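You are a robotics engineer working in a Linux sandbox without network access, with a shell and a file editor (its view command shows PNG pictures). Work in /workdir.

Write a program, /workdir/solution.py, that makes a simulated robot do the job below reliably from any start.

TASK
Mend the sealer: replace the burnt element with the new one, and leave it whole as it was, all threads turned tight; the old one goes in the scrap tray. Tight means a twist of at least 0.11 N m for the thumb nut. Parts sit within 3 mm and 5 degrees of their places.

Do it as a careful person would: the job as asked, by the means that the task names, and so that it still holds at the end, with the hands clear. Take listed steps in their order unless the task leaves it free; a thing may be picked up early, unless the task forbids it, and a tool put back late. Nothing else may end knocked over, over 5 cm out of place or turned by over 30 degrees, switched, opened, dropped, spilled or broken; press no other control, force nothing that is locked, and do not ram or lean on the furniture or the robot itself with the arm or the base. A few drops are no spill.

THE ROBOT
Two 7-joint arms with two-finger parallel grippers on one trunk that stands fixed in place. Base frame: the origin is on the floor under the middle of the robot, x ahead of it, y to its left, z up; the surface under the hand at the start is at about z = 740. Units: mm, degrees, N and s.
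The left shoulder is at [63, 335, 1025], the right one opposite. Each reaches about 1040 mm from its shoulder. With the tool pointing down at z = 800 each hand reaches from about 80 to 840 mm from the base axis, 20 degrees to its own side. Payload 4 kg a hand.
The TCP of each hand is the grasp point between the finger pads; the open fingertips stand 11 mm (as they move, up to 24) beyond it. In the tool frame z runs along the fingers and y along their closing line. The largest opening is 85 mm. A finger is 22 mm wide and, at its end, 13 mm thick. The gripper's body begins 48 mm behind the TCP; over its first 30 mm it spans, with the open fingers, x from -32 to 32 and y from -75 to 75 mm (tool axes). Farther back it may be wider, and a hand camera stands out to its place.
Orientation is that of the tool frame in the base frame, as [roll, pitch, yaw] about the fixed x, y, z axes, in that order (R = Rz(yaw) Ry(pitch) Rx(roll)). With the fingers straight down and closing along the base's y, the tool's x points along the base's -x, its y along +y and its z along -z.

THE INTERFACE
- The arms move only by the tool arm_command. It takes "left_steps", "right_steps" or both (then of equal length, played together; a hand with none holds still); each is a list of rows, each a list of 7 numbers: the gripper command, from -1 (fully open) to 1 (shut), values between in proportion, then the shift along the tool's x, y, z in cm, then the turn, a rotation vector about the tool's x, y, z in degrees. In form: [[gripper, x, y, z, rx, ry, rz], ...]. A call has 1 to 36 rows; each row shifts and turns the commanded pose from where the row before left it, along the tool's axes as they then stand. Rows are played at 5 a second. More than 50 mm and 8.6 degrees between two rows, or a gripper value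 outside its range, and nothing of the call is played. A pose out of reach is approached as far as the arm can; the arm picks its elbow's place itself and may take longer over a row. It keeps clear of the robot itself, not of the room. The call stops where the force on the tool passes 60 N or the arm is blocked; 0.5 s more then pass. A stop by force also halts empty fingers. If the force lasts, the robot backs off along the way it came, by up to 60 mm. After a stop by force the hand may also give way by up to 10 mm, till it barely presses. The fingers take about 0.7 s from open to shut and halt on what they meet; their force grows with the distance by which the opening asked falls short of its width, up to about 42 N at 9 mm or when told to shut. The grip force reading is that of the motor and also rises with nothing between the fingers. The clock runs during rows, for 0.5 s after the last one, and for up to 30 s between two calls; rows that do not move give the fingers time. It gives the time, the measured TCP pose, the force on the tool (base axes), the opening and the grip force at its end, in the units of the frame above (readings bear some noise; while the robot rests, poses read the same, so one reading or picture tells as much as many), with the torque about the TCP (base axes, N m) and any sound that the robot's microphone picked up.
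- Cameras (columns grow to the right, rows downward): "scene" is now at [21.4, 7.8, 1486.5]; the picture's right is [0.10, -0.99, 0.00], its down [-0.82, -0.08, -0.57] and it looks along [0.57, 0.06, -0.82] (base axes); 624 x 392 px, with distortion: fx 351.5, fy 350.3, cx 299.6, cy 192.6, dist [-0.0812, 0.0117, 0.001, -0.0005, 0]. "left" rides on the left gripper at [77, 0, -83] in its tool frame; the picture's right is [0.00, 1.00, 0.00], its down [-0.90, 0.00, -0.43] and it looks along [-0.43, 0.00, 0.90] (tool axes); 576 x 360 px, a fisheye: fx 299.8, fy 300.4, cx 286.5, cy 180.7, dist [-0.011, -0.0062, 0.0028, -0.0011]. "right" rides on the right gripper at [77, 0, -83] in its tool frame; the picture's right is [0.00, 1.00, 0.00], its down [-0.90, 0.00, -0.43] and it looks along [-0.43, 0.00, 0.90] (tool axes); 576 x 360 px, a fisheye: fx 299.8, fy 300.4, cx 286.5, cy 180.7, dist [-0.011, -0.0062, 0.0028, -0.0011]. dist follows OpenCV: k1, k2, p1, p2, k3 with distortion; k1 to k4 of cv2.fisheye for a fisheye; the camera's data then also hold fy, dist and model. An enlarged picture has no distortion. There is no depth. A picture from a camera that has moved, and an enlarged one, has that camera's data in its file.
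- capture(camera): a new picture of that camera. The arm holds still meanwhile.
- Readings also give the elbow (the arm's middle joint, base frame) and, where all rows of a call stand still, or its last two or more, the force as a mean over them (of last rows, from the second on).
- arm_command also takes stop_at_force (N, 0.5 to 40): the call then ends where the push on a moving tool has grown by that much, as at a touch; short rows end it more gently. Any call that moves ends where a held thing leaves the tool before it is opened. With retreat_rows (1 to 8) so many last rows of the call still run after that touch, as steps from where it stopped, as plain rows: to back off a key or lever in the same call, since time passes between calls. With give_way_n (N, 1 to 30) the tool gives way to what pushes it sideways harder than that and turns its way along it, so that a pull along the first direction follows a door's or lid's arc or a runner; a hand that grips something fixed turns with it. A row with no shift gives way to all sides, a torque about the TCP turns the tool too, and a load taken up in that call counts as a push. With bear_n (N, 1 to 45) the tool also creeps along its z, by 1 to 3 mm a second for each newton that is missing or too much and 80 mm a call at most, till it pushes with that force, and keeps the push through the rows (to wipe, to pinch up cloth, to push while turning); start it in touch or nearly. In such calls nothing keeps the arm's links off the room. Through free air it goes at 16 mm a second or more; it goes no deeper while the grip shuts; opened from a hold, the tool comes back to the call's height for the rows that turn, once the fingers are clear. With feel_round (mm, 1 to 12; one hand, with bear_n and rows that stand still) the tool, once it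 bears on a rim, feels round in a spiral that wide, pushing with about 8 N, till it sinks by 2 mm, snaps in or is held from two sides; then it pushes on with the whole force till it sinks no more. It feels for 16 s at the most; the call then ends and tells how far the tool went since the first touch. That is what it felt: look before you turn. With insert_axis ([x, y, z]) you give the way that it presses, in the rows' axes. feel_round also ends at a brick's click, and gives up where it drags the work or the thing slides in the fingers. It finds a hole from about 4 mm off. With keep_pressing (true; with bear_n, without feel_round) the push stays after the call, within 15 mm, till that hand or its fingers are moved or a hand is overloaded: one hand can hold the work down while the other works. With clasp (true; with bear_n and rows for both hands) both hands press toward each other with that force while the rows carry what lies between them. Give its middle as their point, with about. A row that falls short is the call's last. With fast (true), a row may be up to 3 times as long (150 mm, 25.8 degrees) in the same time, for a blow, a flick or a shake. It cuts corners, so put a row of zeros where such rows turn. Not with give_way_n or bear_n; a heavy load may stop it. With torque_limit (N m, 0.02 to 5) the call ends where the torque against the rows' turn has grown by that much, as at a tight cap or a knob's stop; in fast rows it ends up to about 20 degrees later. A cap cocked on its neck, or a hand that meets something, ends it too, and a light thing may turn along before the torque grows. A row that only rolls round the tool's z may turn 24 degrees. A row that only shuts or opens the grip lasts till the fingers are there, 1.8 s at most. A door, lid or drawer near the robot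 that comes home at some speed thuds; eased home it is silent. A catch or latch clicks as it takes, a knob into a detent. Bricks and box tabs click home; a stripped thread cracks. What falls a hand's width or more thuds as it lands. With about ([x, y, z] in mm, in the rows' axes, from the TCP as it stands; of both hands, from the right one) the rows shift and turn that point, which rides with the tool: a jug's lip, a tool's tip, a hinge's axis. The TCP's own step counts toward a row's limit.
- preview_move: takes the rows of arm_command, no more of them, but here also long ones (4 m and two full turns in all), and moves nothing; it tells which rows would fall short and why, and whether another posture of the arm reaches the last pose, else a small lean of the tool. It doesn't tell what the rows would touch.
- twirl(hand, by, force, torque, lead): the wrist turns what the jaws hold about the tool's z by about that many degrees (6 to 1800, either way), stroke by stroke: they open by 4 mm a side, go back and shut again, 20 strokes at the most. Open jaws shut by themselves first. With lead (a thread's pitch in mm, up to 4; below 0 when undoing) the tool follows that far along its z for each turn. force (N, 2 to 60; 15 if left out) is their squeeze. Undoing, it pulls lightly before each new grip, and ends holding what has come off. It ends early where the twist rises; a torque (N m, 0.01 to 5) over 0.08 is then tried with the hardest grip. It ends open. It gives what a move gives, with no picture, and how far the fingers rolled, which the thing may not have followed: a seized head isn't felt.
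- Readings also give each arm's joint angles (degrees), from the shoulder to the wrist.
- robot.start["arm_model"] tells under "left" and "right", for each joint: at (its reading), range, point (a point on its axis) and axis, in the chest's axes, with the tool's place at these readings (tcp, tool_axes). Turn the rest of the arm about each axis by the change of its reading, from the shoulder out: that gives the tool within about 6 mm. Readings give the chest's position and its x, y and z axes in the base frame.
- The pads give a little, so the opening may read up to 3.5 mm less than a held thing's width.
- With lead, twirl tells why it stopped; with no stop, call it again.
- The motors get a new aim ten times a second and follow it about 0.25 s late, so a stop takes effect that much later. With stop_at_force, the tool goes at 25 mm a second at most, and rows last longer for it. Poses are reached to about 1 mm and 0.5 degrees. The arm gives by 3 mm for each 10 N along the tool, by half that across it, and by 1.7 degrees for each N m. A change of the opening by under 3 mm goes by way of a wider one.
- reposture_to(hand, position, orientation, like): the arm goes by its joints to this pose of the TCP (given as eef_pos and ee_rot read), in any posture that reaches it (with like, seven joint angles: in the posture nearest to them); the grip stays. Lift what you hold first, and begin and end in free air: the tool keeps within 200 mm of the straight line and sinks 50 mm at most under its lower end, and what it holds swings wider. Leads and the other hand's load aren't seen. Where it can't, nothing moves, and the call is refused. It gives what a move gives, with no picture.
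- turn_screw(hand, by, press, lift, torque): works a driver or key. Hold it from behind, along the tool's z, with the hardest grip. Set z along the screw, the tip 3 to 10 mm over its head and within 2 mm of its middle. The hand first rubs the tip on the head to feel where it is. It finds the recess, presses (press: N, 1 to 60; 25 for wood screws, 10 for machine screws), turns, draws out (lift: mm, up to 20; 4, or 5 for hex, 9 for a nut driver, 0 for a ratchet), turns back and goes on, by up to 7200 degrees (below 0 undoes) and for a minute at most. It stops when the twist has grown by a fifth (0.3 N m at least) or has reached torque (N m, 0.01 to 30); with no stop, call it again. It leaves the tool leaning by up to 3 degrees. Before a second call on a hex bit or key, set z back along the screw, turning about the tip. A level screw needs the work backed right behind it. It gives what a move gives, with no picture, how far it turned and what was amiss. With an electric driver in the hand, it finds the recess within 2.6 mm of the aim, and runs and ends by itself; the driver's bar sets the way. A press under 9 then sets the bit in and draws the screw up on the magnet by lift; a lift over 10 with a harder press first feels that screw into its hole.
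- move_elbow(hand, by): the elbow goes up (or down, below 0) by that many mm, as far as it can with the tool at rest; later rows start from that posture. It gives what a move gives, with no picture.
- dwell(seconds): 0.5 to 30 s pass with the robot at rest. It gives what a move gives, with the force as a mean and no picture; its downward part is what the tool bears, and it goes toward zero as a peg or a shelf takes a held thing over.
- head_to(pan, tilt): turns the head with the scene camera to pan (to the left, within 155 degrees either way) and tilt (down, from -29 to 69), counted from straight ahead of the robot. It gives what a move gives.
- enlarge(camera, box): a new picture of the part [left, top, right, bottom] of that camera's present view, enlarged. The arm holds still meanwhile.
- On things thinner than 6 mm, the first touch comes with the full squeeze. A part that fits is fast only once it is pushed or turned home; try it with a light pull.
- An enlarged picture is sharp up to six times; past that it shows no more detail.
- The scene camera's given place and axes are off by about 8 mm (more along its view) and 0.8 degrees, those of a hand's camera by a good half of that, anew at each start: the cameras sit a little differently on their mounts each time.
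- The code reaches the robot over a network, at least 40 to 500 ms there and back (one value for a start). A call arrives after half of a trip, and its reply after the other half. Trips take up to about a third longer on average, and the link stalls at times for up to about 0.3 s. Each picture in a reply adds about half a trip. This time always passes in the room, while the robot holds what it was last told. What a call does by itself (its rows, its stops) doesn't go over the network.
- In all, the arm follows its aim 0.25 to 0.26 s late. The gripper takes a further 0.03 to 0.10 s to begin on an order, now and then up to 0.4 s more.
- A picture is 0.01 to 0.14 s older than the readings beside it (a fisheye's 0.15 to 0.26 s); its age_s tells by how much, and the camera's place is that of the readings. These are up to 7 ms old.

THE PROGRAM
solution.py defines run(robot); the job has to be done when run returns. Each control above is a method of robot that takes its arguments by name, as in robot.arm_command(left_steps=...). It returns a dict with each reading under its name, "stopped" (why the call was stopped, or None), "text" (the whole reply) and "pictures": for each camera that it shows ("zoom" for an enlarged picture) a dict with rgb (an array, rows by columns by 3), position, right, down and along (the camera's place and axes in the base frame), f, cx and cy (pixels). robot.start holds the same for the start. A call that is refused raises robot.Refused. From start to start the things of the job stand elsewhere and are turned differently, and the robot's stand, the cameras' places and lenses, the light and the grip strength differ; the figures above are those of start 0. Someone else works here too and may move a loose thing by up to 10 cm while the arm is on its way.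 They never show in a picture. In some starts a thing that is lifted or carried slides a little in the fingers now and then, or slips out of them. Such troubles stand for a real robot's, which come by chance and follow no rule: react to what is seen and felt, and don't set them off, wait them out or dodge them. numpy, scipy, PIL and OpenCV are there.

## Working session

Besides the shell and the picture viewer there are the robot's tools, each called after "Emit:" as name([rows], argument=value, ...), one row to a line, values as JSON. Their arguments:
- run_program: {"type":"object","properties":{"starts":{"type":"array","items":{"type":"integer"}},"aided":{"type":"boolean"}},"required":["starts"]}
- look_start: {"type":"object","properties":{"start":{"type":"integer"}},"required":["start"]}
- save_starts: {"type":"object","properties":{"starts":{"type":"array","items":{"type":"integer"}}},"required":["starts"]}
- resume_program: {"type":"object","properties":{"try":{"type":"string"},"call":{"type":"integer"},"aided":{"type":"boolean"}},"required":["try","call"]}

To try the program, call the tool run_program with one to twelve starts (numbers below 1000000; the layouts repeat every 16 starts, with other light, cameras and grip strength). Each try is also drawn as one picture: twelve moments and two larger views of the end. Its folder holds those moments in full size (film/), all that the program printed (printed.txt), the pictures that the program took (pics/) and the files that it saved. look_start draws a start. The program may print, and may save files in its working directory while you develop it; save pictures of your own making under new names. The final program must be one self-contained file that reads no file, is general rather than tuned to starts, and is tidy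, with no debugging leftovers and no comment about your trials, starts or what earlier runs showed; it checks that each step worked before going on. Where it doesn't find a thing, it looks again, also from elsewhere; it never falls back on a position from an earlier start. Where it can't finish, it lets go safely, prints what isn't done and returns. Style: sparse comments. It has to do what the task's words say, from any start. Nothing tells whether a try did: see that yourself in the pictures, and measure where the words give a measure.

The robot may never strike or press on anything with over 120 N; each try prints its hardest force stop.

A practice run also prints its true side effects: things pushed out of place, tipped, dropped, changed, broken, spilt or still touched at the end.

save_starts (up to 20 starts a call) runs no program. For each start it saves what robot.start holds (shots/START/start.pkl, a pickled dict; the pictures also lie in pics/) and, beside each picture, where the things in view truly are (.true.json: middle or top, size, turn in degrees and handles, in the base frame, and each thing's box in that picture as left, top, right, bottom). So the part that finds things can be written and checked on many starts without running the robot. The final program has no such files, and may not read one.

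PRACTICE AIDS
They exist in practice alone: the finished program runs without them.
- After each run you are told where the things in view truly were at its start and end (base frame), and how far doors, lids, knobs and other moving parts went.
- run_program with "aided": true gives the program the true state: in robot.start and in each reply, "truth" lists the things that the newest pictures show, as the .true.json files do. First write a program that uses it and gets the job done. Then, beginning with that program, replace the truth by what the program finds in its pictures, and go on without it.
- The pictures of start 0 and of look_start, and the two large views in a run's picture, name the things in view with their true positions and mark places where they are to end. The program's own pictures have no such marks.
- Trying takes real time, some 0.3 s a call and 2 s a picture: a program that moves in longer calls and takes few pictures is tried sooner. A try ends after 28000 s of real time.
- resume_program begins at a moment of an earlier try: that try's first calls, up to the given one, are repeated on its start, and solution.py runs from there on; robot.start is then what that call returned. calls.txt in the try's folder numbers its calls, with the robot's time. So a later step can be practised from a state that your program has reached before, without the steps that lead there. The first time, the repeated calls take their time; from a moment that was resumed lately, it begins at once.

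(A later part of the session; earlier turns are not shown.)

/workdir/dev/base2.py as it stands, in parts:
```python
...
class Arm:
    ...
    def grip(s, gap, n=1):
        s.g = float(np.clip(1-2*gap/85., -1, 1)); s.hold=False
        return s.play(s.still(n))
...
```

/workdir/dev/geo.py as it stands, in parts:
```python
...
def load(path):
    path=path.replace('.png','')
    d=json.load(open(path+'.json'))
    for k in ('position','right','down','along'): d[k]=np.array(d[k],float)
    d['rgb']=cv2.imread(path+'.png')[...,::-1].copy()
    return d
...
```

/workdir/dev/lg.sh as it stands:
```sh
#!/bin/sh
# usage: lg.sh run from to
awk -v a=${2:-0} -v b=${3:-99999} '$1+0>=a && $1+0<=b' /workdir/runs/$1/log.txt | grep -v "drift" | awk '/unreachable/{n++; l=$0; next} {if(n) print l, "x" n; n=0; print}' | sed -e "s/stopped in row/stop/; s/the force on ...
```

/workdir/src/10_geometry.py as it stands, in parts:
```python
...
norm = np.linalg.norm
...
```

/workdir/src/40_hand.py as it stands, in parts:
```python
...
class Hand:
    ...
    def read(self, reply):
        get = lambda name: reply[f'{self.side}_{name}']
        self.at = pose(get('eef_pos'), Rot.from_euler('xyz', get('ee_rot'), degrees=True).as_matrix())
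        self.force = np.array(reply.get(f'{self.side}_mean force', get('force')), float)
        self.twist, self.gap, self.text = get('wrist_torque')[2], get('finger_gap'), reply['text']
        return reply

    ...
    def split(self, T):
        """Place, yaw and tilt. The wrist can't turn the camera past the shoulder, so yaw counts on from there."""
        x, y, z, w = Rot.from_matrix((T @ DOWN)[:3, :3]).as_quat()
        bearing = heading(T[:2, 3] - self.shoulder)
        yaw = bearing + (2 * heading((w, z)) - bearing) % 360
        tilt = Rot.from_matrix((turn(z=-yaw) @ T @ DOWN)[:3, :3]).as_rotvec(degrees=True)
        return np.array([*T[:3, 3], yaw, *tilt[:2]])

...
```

```bash
cd /workdir; python - <<'E'
import pickle
s=pickle.load(open('shots/5/start.pkl','rb'))
import pprint; pprint.pprint(s['arm_model']['right'],width=200,compact=True); print(s['left_joint angles'],s['right_joint angles'])
E
dev/lg.sh 013_start1 845 960; echo =====; dev/lg.sh 013_start3 735 800; grep -h -A1 "^ *[0-9.]* *\[" runs/013_start{1,2,3,6,7,8,9,10}/log.txt | grep -v "^--" | sed 's/  */ /g' | paste - - | cut -c1-140
```

```text
{'at': [0.13, 16.26, -34.6, 76.58, 9.15, 89.92, 146.32],
 'axis': [[0.0, 0.0, 1.0], [-0.0023, 1.0, 0.0], [-0.28, -0.0006, -0.96], [-0.5471, 0.8219, 0.159], [-0.8323, -0.5543, 0.0014], [-0.5543, 0.8323, 0.0001], [0.0, -0.0001, 1.0]],
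 'point': [[60.0, -330.0, -128.4], [60.0, -335.4, 0.0], [118.9, -341.6, 202.0], [174.4, -336.2, 404.9], [344.4, -215.5, 405.7], [432.4, -156.6, 405.5], [432.3, -156.5, 238.0]],
 'range': [[-175.0, 175.0], [-126.0, 126.0], [-175.0, 175.0], [2.0, 145.0], [-175.0, 175.0], [-117.0, 117.0], [-175.0, 175.0]],
 'slides': [False, False, False, False, False, False, False],
 'tcp': [432.3, -156.4, 96.0],
 'tool_axes': [[-1.0, 0.0003, 0.0], [0.0003, 1.0, 0.0001], [0.0, 0.0001, -1.0]]}
[48.8, -4.6, 20.9, 82.1, 1.7, 102.1, 152.4] [0.1, 16.3, -34.6, 76.6, 9.1, 89.9, 146.3]
 891.9 !! start_thread the nut does not catch the thread
 891.9 recover R
 893.6 put_down R
 898.7 lower <-140.4 150.0 26.6 y-180.0 z180.0@27> R
 902.5 ~ <-142.2 148.6 25.0 y-179.3 z179.9@-134> [0.2 0. 0.5] tz -0.02 gap 17.4 ['stop 6 : force
 902.5 let_go R
 904.5 screw_on nut+104 R
 904.5 inspect nut+104 <-141.8 148.5 6.0 y-179.3 z0.1@46> R
 911.4 v49 best (<-141.6 148.5 8.1 y-0.3 z1.2@-64> 0.64) flat 0.63 other 0.35 true nut [-0.1 -0.1 -0.2] tilt 0
 911.4 inspect -> <-141.6 148.4 8.0 y-0.4 z0.0@82>
 911.4 fetch nut+104 . R
 921.6 seize nut+104 <-141.6 148.4 26.7 y0.0 z180.0@0> R
 921.6 fit (<-141.2 148.7 8.0 y-0.4 z0.0@82> 0.53) 
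 921.6 fit (<-141.2 148.7 8.0 y-0.4 z0.0@82> 0.53) 
 931.0 lift nut+104 R
 932.9 stroke nut+104 -> (<-0.0 104.0 96.2 y69.0 z180.0@0> <-0.0 104.0 96.2 y-225.0 z180.0@0> 66)
 944.5 check_grip R
 944.5 v52 grip [-0.3 0. -0.2] [ 0. -0. -0.] q 0.29 true nut [ 1.2 -0.1 0.4] tilt 1
 944.5 fetch -> <-0.0 104.0 77.5 y-225.0 z0.0@0>
 944.5 stroke nut+104 -> (<-0.0 104.0 96.2 y69.0 z180.0@0> <-0.0 104.0 96.2 y-225.0 z180.0@0> 66)
 951.7 ~ <0.1 103.7 100.6 y-225.1 z179.9@90> [-1.1 -0.4 0. ] tz 0.00 gap 17.5 ['stop 10 : force
 951.7 start_thread 66 R
=====
 735.9 ~ <-0.1 -26.9 86.1 y-269.8 z179.9@-180> [-0.2 -0.6 0.1] tz -0.01 gap 14.0 ['stop 19 : force
 735.9 let_go L
 738.0 inspect element <-0.3 -0.7 68.6 y-0.0 z0.2@-13> L
 743.0 v45 best (<-0.8 -1.0 68.9 y0.1 z2.1@9> 0.77) flat 0.74 other 0.62 true element [ 0.1 -0.2 -0.3] tilt 0
 743.0 inspect -> <-0.8 -1.2 68.7 y0.1 z0.0@-5>
 743.0 screw_on nut+104 L
 743.0 fetch nut+104 . L
 751.8 seize nut+104 <-110.9 99.7 26.5 y0.0 z180.0@0> L
 751.8 fit (<-111.2 99.7 7.8 y45.2 z0.0@-28> 0.02) 
 751.8 fit (<-114.2 100.1 7.8 y45.2 z0.0@-28> 0.02) 
 751.8 !! seize the thumb nut is not where it was
 751.8 recover L
 753.8 screw_on nut+104 L
 753.8 inspect nut+104 <-110.9 99.7 7.8 y45.2 z0.0@-28> L
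 762.8 v48 best (<-135.8 93.8 7.7 y-24.3 z90.1@-24> 0.01) flat 0.01 other 0.01 true clip [ 25.9 -44.1 1.9] tilt 0
 762.8 survey L
 774.5 inspect nut+104 <-170.5 33.7 7.2 y-239.3 z0.0@0> L
 782.8 v51 best (<-167.8 34.7 9.2 y0.1 z3.0@59> 0.55) flat 0.55 other 0.34 true nut [-0. -0.1 -1.6] tilt 0
 782.8 inspect -> <-167.8 34.7 9.3 y0.3 z0.0@-82>
 782.8 fetch nut+104 . L
 796.2 seize nut+104 <-167.8 34.7 28.0 y-90.0 z180.0@0> L
 796.2 fit (<-167.3 34.2 9.3 y0.3 z0.0@-82> 0.48) 
 796.2 fit (<-167.3 34.2 9.3 y0.3 z0.0@-82> 0.48) 
1195.1 [4, 0, 0, -3, -1, 1, 10, 12, 22, 12, 8, 2, 7, 20, 29, 37]	1195.1 wring -> 0.29
1425.6 [-2, 4, 3, 0, 1, 3, 11, 10, 13, 10, 6, -1, 12, 25, 24, 38]	1425.6 wring -> 0.29
 985.9 [3, 0, -1, 0, 0, 2, 1, 0, -4, -2, 10, 13, 18, 18, 30, 30]	 985.9 wring -> 0.26
1194.9 [1, -1, 2, 8, 0, 0, 0, -3, 1, 7, 4, 6, 7, 24, 25, 39]	1194.9 wring -> 0.29
1043.0 [7, 9, 21, 9, 5, 1, 7, 18, 14, 20, 25, 25, 21, 16, 8, 1]	1043.0 wring -> 0.24
1298.4 [4, -2, 4, -1, 2, 1, -2, -1, 7, 5, 16, 10, 14, 22, 30, 25]	1298.4 wring -> 0.26
 970.7 [0, -1, -2, 0, 0, 0, 3, -1, -2, 5, 5, 12, 16, 26, 26, 30]	 970.7 wring -> 0.27
1206.9 [-1, 2, -1, -3, 2, 2, 0, 0, -5, -2, 5, 14, 18, 21, 23, 33]	1206.9 wring -> 0.26
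 982.2 [3, 3, -3, 0, 0, -1, -1, -2, -1, 7, 12, 14, 19, 24, 26, 27]	 982.2 wring -> 0.26
1223.7 [0, 0, 0, 2, 5, -1, 0, -1, -8, 6, 8, 9, 9, 21, 26, 33]	1223.7 wring -> 0.27
1044.8 [0, 1, 2, -2, 1, 17, 20, 24, 28, 13, 19, 10, 7, -5, 18, 31]	1044.8 wring -> 0.24
1255.3 [2, 5, 3, 1, 5, 0, 4, 5, -9, 5, 10, 16, 15, 29, 25, 35]	1255.3 wring -> 0.30
 993.7 [3, -2, -2, 5, 4, -2, -2, 2, -2, 1, -2, 10, 19, 22, 18, 36]	 993.7 wring -> 0.25
1221.8 [4, -2, -1, -1, 1, 6, 19, 12, 7, 1, -9, 7, 14, 18, 33, 37]	1221.8 wring -> 0.29
 964.7 [1, -1, -2, 3, -4, 6, 9, 2, 10, -6, 17, 15, 21, 24, 25, 25]	 964.7 wring -> 0.25
1210.5 [4, 4, 1, 3, -1, -2, 0, -1, 1, 10, 10, 12, 12, 18, 36, 29]	1210.5 wring -> 0.28
```

```bash
cd /workdir; grep -l crack runs/01[23]*/log.txt; dev/lg.sh 013_start1 815 892; for s in 1 2 3 6 7 8 9 10; do dev/lg.sh 013_start$s | grep -B3 -A4 "start_thread [0-9]" | grep "~\|tighten" | cut -c1-120 | sed "s/^/$s /"; done
```

```text
 819.7 check_grip R
 819.7 v48 grip [-0.3 -0. -0.2] [ 0. -0. -0.] q 0.48 true nut [ 0.9 -1. 1.6] tilt 1
 819.7 fetch -> <-0.0 104.0 77.5 y-225.0 z0.0@0>
 819.7 stroke nut+104 -> (<-0.0 104.0 96.2 y69.0 z180.0@0> <-0.0 104.0 96.2 y-225.0 z180.0@0> 66)
 826.8 ~ <0.0 103.8 100.4 y-224.9 z180.0@45> [-0.2 -0.4 1.6] tz 0.00 gap 17.4 ['stop 14 : force
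 826.8 start_thread 66 R
 891.9 !! start_thread the nut does not catch the thread
 891.9 recover R
1  826.8 ~ <0.0 103.8 100.4 y-224.9 z180.0@45> [-0.2 -0.4 1.6] tz 0.00 gap 17.4 ['stop 14 : force
1  951.7 ~ <0.1 103.7 100.6 y-225.1 z179.9@90> [-1.1 -0.4 0. ] tz 0.00 gap 17.5 ['stop 10 : force
1  986.1 ~ <-0.6 103.4 99.7 y-224.2 z179.3@12> [ 0.3 -0.1 7.5] tz 0.02 gap 17.5 ['stop 5 : it sank and bears again, or is 
1  989.6 tighten <-0.0 104.0 97.0 y-225.0 z180.0@0> 66 R
1 1172.6 ~ <0.0 103.4 97.1 y-251.9 z179.6@94> [ 0.7 0.1 -0.3] tz -0.09 gap 17.8 ['stop 3 : the torque grew by the amount a
1 1248.7 ~ <-0.2 -104.3 102.6 y-225.3 z179.6@-72> [-0.8 -0.6 1. ] tz -0.02 gap 17.5 ['stop 10 : force
1 1257.4 ~ <-1.1 -104.8 100.0 y-224.6 z179.2@38> [-1.5 -0.5 7.4] tz 0.01 gap 17.5 ['stop 5 : it sank and bears again, or i
1 1261.2 tighten <-0.0 -104.0 97.0 y-225.0 z180.0@0> 90 R
1 1404.4 ~ <-0.8 -104.5 98.4 y-254.9 z179.8@79> [-0.4 0.4 0.1] tz 0.06 gap 17.7 ['stop 3 : the torque grew by the amount a
2  767.5 ~ <0.0 103.6 101.5 y-225.0 z179.8@-135> [-0.6 0. -0.4] tz -0.03 gap 17.5 ['stop 10 : force
2  796.1 ~ <-0.4 103.5 99.7 y-226.9 z178.9@58> [-1.1 -1.3 7.5] tz 0.00 gap 17.5 ['stop 5 : it sank and bears again, or is 
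2  799.4 tighten <0.0 104.0 97.0 y-225.0 z180.0@0> 66 R
2  967.9 ~ <-0.2 103.7 97.1 y77.8 z179.9@168> [ 0. -0.6 0. ] tz -0.08 gap 17.5 ['stop 3 : the torque grew by the amount as
2 1026.5 ~ <0.4 -104.4 101.8 y-225.1 z179.6@11> [-0.3 -0.7 -0.3] tz 0.01 gap 17.5 ['stop 11 : force
2 1047.3 tighten <-0.0 -104.0 97.0 y-225.0 z180.0@0> 90 R
2 1181.5 ~ <0.3 -104.6 96.5 y-239.7 z179.6@87> [1. 1.4 0.2] tz 0.08 gap 17.6 ['stop 2 : the torque grew by the amount aske
3  818.7 ~ <-0.6 104.0 104.6 y-225.1 z179.8@-45> [-0.4 -0.3 -0.2] tz 0.02 gap 17.6 ['stop 8 : force
3  871.2 ~ <-0.3 103.6 100.8 y-224.3 z179.7@-179> [-1. 1.9 7.4] tz 0.05 gap 17.6 ['stop 5 : it sank and bears again, or is
3  874.8 tighten <0.0 104.0 97.0 y-225.0 z180.0@0> 90 L
3 1016.6 ~ <-0.6 105.3 95.5 y-255.4 z179.7@150> [ 2.2 -0.5 0.2] tz 0.01 gap 17.8 ['stop 3 : the torque grew by the amount 
3 1122.7 ~ <1.0 -104.3 101.9 y-225.1 z179.9@-0> [-0.4 -0.1 0.3] tz -0.01 gap 17.6 ['stop 12 : force
3 1131.7 ~ <1.1 -104.5 100.8 y-225.0 z179.6@-180> [-0.1 -0.7 7.4] tz 0.00 gap 17.6 ['stop 5 : it sank and bears again, or 
3 1135.4 tighten <0.0 -104.0 97.0 y-225.0 z180.0@0> 90 R
3 1283.2 ~ <1.1 -104.6 96.3 y-246.9 z179.9@-67> [ 0.6 -0.1 -0.4] tz 0.04 gap 18.3 ['stop 3 : the torque grew by the amount
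6  782.6 ~ <1.3 103.9 103.5 y-225.2 z179.9@180> [-0.4 0.6 0.2] tz 0.02 gap 17.6 ['stop 10 : force
6  790.5 ~ <0.3 103.5 100.1 y-225.5 z179.5@-124> [-1.3 -0.1 7.4] tz 0.01 gap 17.6 ['stop 5 : it sank and bears again, or i
6  794.6 tighten <0.0 104.0 97.0 y-225.0 z180.0@0> 90 L
6  951.1 ~ <-0.3 104.1 96.0 y-236.7 z179.9@-147> [-3.1 2. -0.2] tz -0.04 gap 17.6 ['stop 2 : the torque grew by the amount
6 1010.1 ~ <-0.4 -104.2 101.9 y-225.0 z179.7@-135> [-0.4 1. 0.2] tz 0.03 gap 17.5 ['stop 10 : force
6 1022.0 ~ <-0.7 -104.1 101.5 y-225.9 z179.1@-27> [-0.9 -0.1 7.1] tz -0.02 gap 17.5 ['stop 5 : it sank and bears again, or
6 1026.1 tighten <0.0 -104.0 97.0 y-225.0 z180.0@0> 90 L
6 1191.7 ~ <-0.6 -103.7 97.6 y-233.8 z179.8@-117> [-2.8 0.1 1.3] tz -0.01 gap 17.6 ['stop 2 : the torque grew by the amoun
7  787.2 ~ <-0.1 103.9 99.6 y-225.1 z179.9@90> [-1.2 -0.4 0.5] tz 0.03 gap 17.9 ['stop 13 : force
7  816.9 ~ <-0.2 104.1 98.5 y-226.8 z179.5@-125> [2.6 0.2 7.9] tz -0.05 gap 17.9 ['stop 5 : it sank and bears again, or is
7  820.7 tighten <0.0 104.0 97.0 y-225.0 z180.0@0> 90 L
7  964.5 ~ <-0.5 104.3 97.2 y-239.3 z179.6@94> [ 0.3 -0.5 -0.8] tz 0.03 gap 17.8 ['stop 2 : the torque grew by the amount 
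7 1052.9 ~ <-0.1 -103.7 103.6 y-224.9 z179.8@45> [ 0.5 0.3 -0.2] tz 0.03 gap 17.4 ['stop 8 : force
7 1063.2 ~ <-0.2 -103.2 101.2 y-226.1 z178.7@-37> [ 0.6 -0.9 7.2] tz 0.03 gap 17.4 ['stop 5 : it sank and bears again, or 
7 1066.9 tighten <0.0 -104.0 97.0 y-225.0 z180.0@0> 90 R
7 1210.5 ~ <0.4 -103.3 97.6 y-239.3 z179.7@102> [1.4 1.2 0.7] tz 0.05 gap 18.3 ['stop 2 : the torque grew by the amount as
8  789.1 ~ <-0.9 104.3 99.9 y-237.0 z179.8@-84> [-0.9 0.5 0.2] tz -0.01 gap 17.5 ['stop 11 : force
8  841.3 ~ <-0.7 105.1 98.8 y-238.7 z178.5@-156> [ 1.2 -0.8 7.7] tz 0.03 gap 17.5 ['stop 5 : it sank and bears again, or i
8  844.7 tighten <-0.0 104.0 97.0 y-237.0 z180.0@0> 66 R
8 1022.3 ~ <-1.0 103.2 96.9 y87.8 z179.5@99> [-0.2 -0.5 -0.3] tz -0.06 gap 17.7 ['stop 3 : the torque grew by the amount a
8 1086.6 ~ <-0.5 -103.4 101.4 y-224.8 z179.9@-45> [0.4 1.2 0.3] tz 0.01 gap 17.4 ['stop 12 : force
8 1095.1 ~ <-0.8 -103.5 100.9 y-225.2 z179.1@26> [-1. 1. 7.5] tz -0.03 gap 17.4 ['stop 5 : it sank and bears again, or is 
8 1098.7 tighten <0.0 -104.0 97.0 y-225.0 z180.0@0> 90 R
8 1239.3 ~ <0.5 -104.2 95.4 y-236.4 z179.6@138> [ 0. -0.7 0.5] tz 0.05 gap 17.5 ['stop 2 : the torque grew by the amount a
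9  794.0 ~ <-0.4 104.0 99.8 y-225.1 z179.9@135> [-0.8 -1.3 0. ] tz -0.01 gap 17.6 ['stop 12 : force
9  804.9 ~ <-0.6 104.0 99.2 y-225.9 z179.2@-6> [ 0.1 -0.3 7.3] tz -0.01 gap 17.6 ['stop 5 : it sank and bears again, or is
9  808.3 tighten <0.0 104.0 97.0 y-225.0 z180.0@0> 66 R
9  980.3 ~ <0.1 102.8 95.4 y-243.8 z179.9@-109> [ 1.8 -1.5 0.4] tz 0.04 gap 18.1 ['stop 2 : the torque grew by the amount 
9 1034.1 ~ <-0.8 -102.9 101.8 y-224.8 z179.9@0> [0. 0.2 1.1] tz 0.01 gap 17.5 ['stop 12 : force
9 1062.9 ~ <-0.1 -102.2 99.9 y-226.0 z178.7@-118> [-1.9 1.3 7.6] tz 0.00 gap 17.5 ['stop 5 : it sank and bears again, or i
9 1066.6 tighten <0.0 -104.0 97.0 y-225.0 z180.0@0> 90 R
9 1204.0 ~ <0.5 -104.4 98.1 y-252.9 z179.8@107> [ 1.5 -1.9 -0.2] tz 0.04 gap 17.6 ['stop 3 : the torque grew by the amount
10  783.0 ~ <0.2 103.5 99.9 y-225.0 z179.8@-162> [-0.8 0.4 -1.2] tz -0.02 gap 18.7 ['stop 9 : force
10  792.7 ~ <-0.1 103.5 99.4 y-228.0 z178.8@-28> [-0.9 -0. 7.5] tz -0.07 gap 18.0 ['stop 5 : it sank and bears again, or is
10  796.5 tighten <-0.0 104.0 97.0 y-225.0 z180.0@0> 90 L
10  947.6 ~ <-0.9 104.5 97.1 y-248.5 z179.6@36> [ 0.4 -0.1 -0.3] tz -0.02 gap 17.3 ['stop 3 : the torque grew by the amount
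10 1030.5 ~ <0.7 -104.5 101.8 y-224.6 z179.8@72> [-1.2 0.4 0.1] tz -0.02 gap 17.4 ['stop 11 : force
10 1040.6 ~ <-2.3 -102.6 98.6 y-225.2 z179.5@-113> [ 0.1 -1.5 7.5] tz 0.01 gap 17.4 ['stop 5 : it sank and bears again, or 
10 1044.4 tighten <0.0 -104.0 97.0 y-225.0 z180.0@0> 90 R
10 1189.8 ~ <-1.0 -104.1 97.1 y-237.5 z179.9@-103> [ 0.2 0. -0.5] tz 0.00 gap 17.4 ['stop 2 : the torque grew by the amount
```

```bash
cd /workdir; cat > tmp/e2.py <<'E'
import re,pickle,glob,numpy as np
for run in sorted(glob.glob('runs/01[23]_start*')):
    L=open(run+'/log.txt').read().split('\n'); cur=None
    def nut(n,y):
        t=pickle.load(open(run+'/v%03d.pkl'%n,'rb')); c=[x for x in t['truth'] if x['name']=='thumb nut']
        return min(c,key=lambda x:np.linalg.norm(np.array(x['centre'])[:2]-t['tool'][:2,3]))
    for i,l in enumerate(L):
        m=re.search(r'v(\d+) grip.*true nut',l)
        if m: a=nut(int(m[1]),0); cur=[a['yaw'],a['tilt']]
        if 'start_thread' in l and '!!' not in l and cur: t0=float(l.split()[0]); span=l.split()[2]
        if 'tighten <' in l and cur: dt=float(l.split()[0])-t0; t1=float(l.split()[0])
        if 'torque grew' in l and cur: t2=float(l.split()[0])
        m=re.search(r'v(\d+) best.*true nut',l)
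        if m and cur and 'let_go' in L[i-2] and 'wring' in L[i-3]:
            b=nut(int(m[1]),0); print(run[-7:],span,'held',cur,'final',b['yaw'],'diff',(b['yaw']-cur[0])%180,'dt %.0f run %.0f'%(dt,t2-t1)); cur=None
E
python tmp/e2.py; grep -n "" runs/013_start1/calls.txt | awk '$2>822 && $2<893' | head -30
```

```text
_start1 66 held [158.0, 1] final 102.0 diff 124.0 dt 38 run 183
_start1 90 held [101.0, 1] final 57.0 diff 136.0 dt 12 run 143
start10 90 held [-82.0, 0] final -119.0 diff 143.0 dt 14 run 151
start10 90 held [113.0, 0] final 70.0 diff 137.0 dt 14 run 145
_start2 66 held [-80.0, 0] final -106.0 diff 154.0 dt 32 run 168
_start2 90 held [-68.0, 1] final -112.0 diff 136.0 dt 21 run 134
_start3 90 held [114.0, 1] final 56.0 diff 122.0 dt 56 run 142
_start3 90 held [112.0, 0] final 73.0 diff 141.0 dt 13 run 148
_start6 90 held [-67.0, 2] final -111.0 diff 136.0 dt 12 run 156
_start6 90 held [158.0, 0] final 119.0 diff 141.0 dt 16 run 166
_start7 90 held [104.0, 0] final 72.0 diff 148.0 dt 34 run 144
_start7 90 held [111.0, 1] final 70.0 diff 139.0 dt 14 run 144
_start8 66 held [-35.0, 1] final -97.0 diff 118.0 dt 56 run 178
_start8 90 held [-67.0, 1] final -116.0 diff 131.0 dt 12 run 141
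_start9 66 held [-23.0, 1] final -61.0 diff 142.0 dt 14 run 172
_start9 90 held [-67.0, 0] final -128.0 diff 119.0 dt 32 run 137
323:323 823.0 s arm_command
324:324 826.8 s arm_command
325:325 844.1 s arm_command
326:326 846.7 s arm_command
327:327 848.5 s arm_command
328:328 865.9 s arm_command
329:329 868.4 s arm_command
330:330 870.2 s arm_command
331:331 887.5 s arm_command
332:332 890.1 s arm_command
333:333 891.9 s arm_command
```

```bash
cd /workdir && wc -l src/* && cat dev/build.sh dev/ed.py dev/lg.sh && cat src/10_geometry.py src/20_models.py
```

```text
  156 src/10_geometry.py
  109 src/20_models.py
  277 src/30_vision.py
  122 src/40_hand.py
  299 src/50_job.py
  465 src/60_steps.py
 1428 total
#!/bin/sh
# usage: build.sh [final | extra files...]
cd /workdir
if [ "$1" = final ]; then cat src/*.py > solution.py; else cat src/*.py dev/trace.py "$@" > solution.py; fi
python -m py_compile solution.py && wc -l solution.py
def sub(p,*pairs):
    p='/workdir/'+p; s=open(p).read()
    for a,b in pairs:
        if isinstance(a,tuple):
            i=s.index(a[0]); j=s.index(a[1],i) if a[1] else len(s); s=s[:i]+b+s[j:]
        else:
            assert s.count(a)==1,(p,a,s.count(a)); s=s.replace(a,b)
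    open(p,'w').write(s)
#!/bin/sh
# usage: lg.sh run from to
awk -v a=${2:-0} -v b=${3:-99999} '$1+0>=a && $1+0<=b' /workdir/runs/$1/log.txt | grep -v "drift" | awk '/unreachable/{n++; l=$0; next} {if(n) print l, "x" n; n=0; print}' | sed -e "s/stopped in row/stop/; s/the force on the tool changed.*/force/; s/(left hand)//; s/(right hand)//; s/  */ /g" | cut -c1-170
"""Mend the sealer: strip it, swap the burnt element for the new one and build it up again."""
import functools

import cv2
import numpy as np
from scipy.spatial import cKDTree
from scipy.spatial.transform import Rotation as Rot

# ---------------------------------------------------------------- geometry (mm, degrees, 4x4 poses)

inv = np.linalg.inv
norm = np.linalg.norm
UP = np.array([0.0, 0.0, 1.0])
DOWN = np.diag([-1.0, 1.0, -1.0, 1.0])


def pose(place=(0, 0, 0), axes=np.eye(3)):
    T = np.eye(4)
    T[:3, :3], T[:3, 3] = axes, place
    return T


def shift(x=0, y=0, z=0):
    return pose((x, y, z))


def turn(x=0, y=0, z=0):
    return pose(axes=Rot.from_rotvec([x, y, z], degrees=True).as_matrix())


def nudge(d):
    return shift(*d[:3]) @ turn(*d[3:])


def down(yaw, lean=0):
    """Fingers down. At yaw 0 the hand camera is on the robot's side; a positive lean raises it."""
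    return turn(z=yaw) @ DOWN @ turn(y=lean)


def placed(T, place):
    return pose(place, T[:3, :3])


def raised(T, height):
    return shift(z=height) @ T


def swung(T, axis, to):
    """T turned about its own origin by the least angle that brings the axis to the given direction."""
    return pose(T[:3, 3], Rot.align_vectors([to], [axis])[0].as_matrix() @ T[:3, :3])


def apart(A, B):
    return norm(A[:2, 3] - B[:2, 3])


def apply(T, points):
    return np.asarray(points, float) @ T[:3, :3].T + T[:3, 3]


def heading(v):
    return np.degrees(np.arctan2(v[1], v[0]))


def between(a, b):
    return np.degrees(np.arccos(np.clip(np.dot(a, b) / norm(a) / norm(b), -1, 1)))


def grid(*spans, step):
    axes = [np.linspace(a, b, int(np.ceil((b - a) / step)) + 1) for a, b in spans]
    return np.stack(np.meshgrid(*axes, indexing='ij'), -1).reshape(-1, len(spans))


def solid(xs, ys, zs, radius=0.0):
    """A box, or with a radius an upright cylinder: (pose, half sizes, radius)."""
    spans = np.array([xs, ys, zs], float)
    return shift(*spans.mean(1)), np.abs(spans[:, 1] - spans[:, 0]) / 2, radius


def moved(T, solids):
    return [(T @ M, half, radius) for M, half, radius in solids]


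def skin(solids, step):
    points = []
    for M, half, radius in solids:
        cloud = grid(*zip(-half, half), step=step)
        if radius:
            cloud[:, :2] *= radius / np.maximum(norm(cloud[:, :2], axis=1), radius)[:, None]
        points.append(apply(M, cloud[distance([(np.eye(4), half, radius)], cloud) > -1e-3]))
    return np.vstack(points)


def distance(solids, points):
    """Signed distance from each point to the nearest solid."""
    best = np.full(np.shape(points)[:-1], 1e3)
    for M, half, radius in solids:
        q = np.abs(apply(inv(M), points)) - half
        a, b, c = q[..., 0] + radius, q[..., 1] + radius, q[..., 2]
        side = np.hypot(np.maximum(a, 0), np.maximum(b, 0)) + np.minimum(np.maximum(a, b), 0) - radius
        d = np.hypot(np.maximum(side, 0), np.maximum(c, 0)) + np.minimum(np.maximum(side, c), 0)
        best = np.minimum(best, d)
    return best


# An edge sample is a row: point, tangent, the normals of its two faces, and its sort.
SHARP, OUTLINE, BLANK = 0, 1, 2


def line(a, b, first, second, step, sort=SHARP):
    a, b = np.array(a, float), np.array(b, float)
    n = max(2, int(norm(b - a) / step))
    return np.array([[*(a + (b - a) * (k + 0.5) / n), *((b - a) / norm(b - a)), *first, *second, sort]
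                     for k in range(n)])


def box_edges(xs, ys, zs, step=8):
    spans, rows = (xs, ys, zs), []
    for k in range(3):
        i, j = (k + 1) % 3, (k + 2) % 3
        for u in (0, 1):
            for v in (0, 1):
                ends = np.zeros((2, 3))
                ends[:, k], ends[:, i], ends[:, j] = spans[k], spans[i][u], spans[j][v]
                length = norm(ends[1] - ends[0])
                if length > 5:
                    normals = np.eye(3)[i] * (2 * u - 1), np.eye(3)[j] * (2 * v - 1)
                    rows.append(line(*ends, *normals, min(step, length / 12)))
    return np.vstack(rows)


def lathe_edges(profile, count=32):
    """Edges of a round body; the profile (radius, height) runs from the bottom face to the top face."""
    profile, rows = np.array(profile, float), []
    run = np.diff(profile, axis=0)
    normals = np.vstack([[0, -1], run[:, ::-1] * [1, -1] / norm(run, axis=1)[:, None], [0, 1]])
    spin = lambda rz, a: [rz[0] * np.cos(a), rz[0] * np.sin(a), rz[1]]
    for a in np.arange(count) * 2 * np.pi / count:
        for k, point in enumerate(profile):
            sort = OUTLINE if normals[k] @ normals[k + 1] > 0.5 else SHARP
            rows.append([*spin(point, a), -np.sin(a), np.cos(a), 0, *spin(normals[k], a), *spin(normals[k + 1], a), sort])
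        for k in np.flatnonzero(run[:, 0] == 0):
            faces = spin((1, 0), a - np.pi / count), spin((1, 0), a + np.pi / count)
            rows += list(line(spin(profile[k], a), spin(profile[k + 1], a), *faces, 1.6, OUTLINE))
    return np.array(rows)


def ring_edges(x, y, z, radius, sort=SHARP):
    """A circle on a part's top (z > 0) or bottom face."""
    face = UP * np.sign(z)
    return np.array([[x + radius * np.cos(a), y + radius * np.sin(a), z, -np.sin(a), np.cos(a), 0, *face, *face, sort]
                     for a in np.arange(20) * np.pi / 10])


def moved_edges(T, edges):
    return np.hstack([apply(T, edges[:, :3]), *(edges[:, k:k + 3] @ T[:3, :3].T for k in (3, 6, 9)), edges[:, 12:]])


# ---------------------------------------------------------------- models

class Kind:
    """A sort of thing. Its origin is its middle; long things lie along y.

    Probes are (points, colours, +1 or -1): where these colours are or are not to be seen.
    The sheen holds the colours that its shiny faces may take on besides.
    """

    def __init__(self, solids, edges, probes, width=0, depth=0, sheen=('pale',), small=False):
        self.solids, self.edges, self.probes, self.sheen = solids, edges, probes, sheen
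        self.width, self.depth, self.small = width, depth, small
        self.outline = skin(solids, 20) if edges is None else edges[:, :3]
        self.colours = probes[0][1]


def dots(xs, ys, z):
    return np.array([[x, y, z] for x in xs for y in ys], float)


def bar_probes(half_width, half_length, z, colours):
    along = np.linspace(4 - half_length, half_length - 4, 14)
    across = np.array([-0.7, 0, 0.7]) * half_width
    return [(dots(across, along, z), colours, 1),
            (dots([-half_width - 5, half_width + 5], along, z), colours, -1),
            (dots(across, [-half_length - 4, half_length + 4], z), colours, -1),
            (dots(across[::2], [2 - half_length, half_length - 2], z), colours, 1)]


def small_kind(profile, marks, colour):
    ball = grid((-1, 1), (-1, 1), (-1, 1), step=1)
    ball = ball / np.maximum(norm(ball, axis=1), 1)[:, None]
    radius = max(r for r, _ in profile)
    solids = [solid((-r, r), (-r, r), (z, top), r) for (r, z), (s, top) in zip(profile, profile[1:]) if r >= s]
    probes = [(ball * 6.5, (colour,), 1), (ball * 6.5, (colour, 'pale'), 1), (ball[ball.any(1)] * 16, (colour,), -1)]
    return Kind(solids, np.vstack([lathe_edges(profile), *marks]), probes, 2 * radius, 5.3, small=True)


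def element_kind(colours):
    size = (-7, 7), (-113, 113), (-2, 2)
    holes = [ring_edges(0, y, z, 3.5) for y in (-104, 104) for z in (-2, 2)]
    strip = [line((x, -98, z), (x, 98, z), z * UP, z * UP, 8, sort)
             for x in (-3, 3) for z, sort in ((2, SHARP), (-2, BLANK))]
    return Kind([solid(*size)], np.vstack([box_edges(*size), *holes, *strip]), bar_probes(7, 113, 1, colours),
                14, 1.2, ('black',))


def cover_kind():
    hood, plate = ((-11.5, 11.5), (-78, 78), (-7.5, 7.5)), ((-34.5, -11.5), (-78, 78), (-7.5, -4.5))
    holes = [moved_edges(shift(z=-5.5), ring_edges(-24.5, y, 1, 3.4)) for y in (-50, 50)]
    shiny = dots([-31, -22], np.linspace(-70, 70, 8), -4.5), ('pale', 'black', 'brown'), 1
    return Kind([solid(*hood), solid(*plate)], np.vstack([box_edges(*hood), box_edges(*plate), *holes]),
                bar_probes(11.5, 78, 6, ('orange', 'wood')) + [shiny], 23, 2.3, shiny[1])


NUT = small_kind([(6, -7.5), (6, -3.5), (9.3, -3.5), (9.3, 7.5)],
                 [ring_edges(0, 0, 7.5, 3.2), ring_edges(0, 0, -7.5, 4)], 'gold')
CLIP = small_kind([(8, -9), (8, 7), (7.4, 8.4), (6, 9)],
                  [ring_edges(0, 0, 9, 3.8, BLANK), ring_edges(0, 0, -9, 3.8)], 'black')
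OLD, NEW, COVER = element_kind(('brown', 'black')), element_kind(('pale',)), cover_kind()
TRAY = Kind([solid((-45, 45), (-135, 135), (-12, -8))]
            + [solid((40 * s, 46 * s), (-135, 135), (-12, 13)) for s in (-1, 1)]
            + [solid((-45, 45), (130 * s, 136 * s), (-12, 13)) for s in (-1, 1)], None, bar_probes(45, 135, 11, ('red',)))

# The sealer's frame: origin on the table under the middle of the element, x to its back, y to its lever.
NUT_SEATS = [shift(0, y, 77.5) for y in (-104, 104)]
CLIP_SEATS = [shift(-25, y, 70) for y in (-50, 50)]
ELEMENT_SEAT, COVER_SEAT = shift(0, 0, 68), shift(-0.5, 0, 65.5)
TABLE_HEIGHT = 740
TABLE = solid((-2000, 2000), (-2000, 2000), (-500, 0))
BEHIND = moved(shift(x=60) @ turn(y=20), [solid((0, 200), (-260, 260), (0, 290))])
HOUSING = [solid((-38, 20), (-141, 172), (0, 58)), solid((-52, -38), (-141, 172), (0, 55)),
           solid((-68, -52), (-141, 172), (0, 47)), solid((-18, 18), (143, 172), (58, 92)),
           *moved(shift(0, 144, 90) @ turn(x=-24), [solid((-14, 14), (-3, 24), (-10, 300))]),
           solid((-5.5, 5.5), (-110, 110), (58, 66)),
           *(solid((-2.5, 2.5), (y - 2.5, y + 2.5), (58, 77)) for y in (-104, 104)),
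           *(solid((-27.5, -22.5), (y - 2.5, y + 2.5), (58, 75)) for y in (-50, 50))]


def sealer_kind():
    parts = [(COVER_SEAT, COVER)] + [(T, NUT) for T in NUT_SEATS] + [(T, CLIP) for T in CLIP_SEATS]
    probes = [(apply(COVER_SEAT, points), *rest) for points, *rest in COVER.probes[:3]]
    for seats, kind in ((NUT_SEATS, NUT), (CLIP_SEATS, CLIP)):
        probes.append((np.vstack([apply(T, kind.probes[0][0]) for T in seats]), kind.colours, 1))
    probes.append((dots([-55, -44], np.linspace(-130, 130, 10), 50), ('teal',), 1))
    return Kind(sum((moved(T, kind.solids) for T, kind in parts), moved(ELEMENT_SEAT, OLD.solids)),
                np.vstack([moved_edges(T, kind.edges) for T, kind in parts]), probes)


SEALER = sealer_kind()
CAMERA = shift(77, 0, -83)
TIP = 24


def finger_solids(gap):
    tip = np.sqrt(57.15 ** 2 - (gap / 2 - 5.3) ** 2) - 57.15 + TIP if gap > 50 else TIP
    links = [(11, 13, 20, 0), (14, 21, 38, 20), (20, 34, 58, 38)]
    return [solid((-x, x), (s * gap / 2, s * min(gap / 2 + y, 75)), (tip - far, tip - near))
            for x, y, far, near in links for s in (-1, 1)]


@functools.lru_cache(None)
def hand_points(gap):
    body = [solid((-20, 20), (-68, 68), (-48, -34)), solid((-20, 20), (-75, 75), (-90, -48)),
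            solid((-33, 33), (-45, 45), (-90, -48)), solid((33, 97), (-16, 16), (-110, -66)),
            solid((-55, 85), (-44, 44), (-190, -90)), solid((-48, 48), (-48, 48), (-330, -190))]
    return np.vstack([skin(finger_solids(gap)[:2], 4.5), skin(finger_solids(gap)[2:], 8), skin(body, 18)])
```

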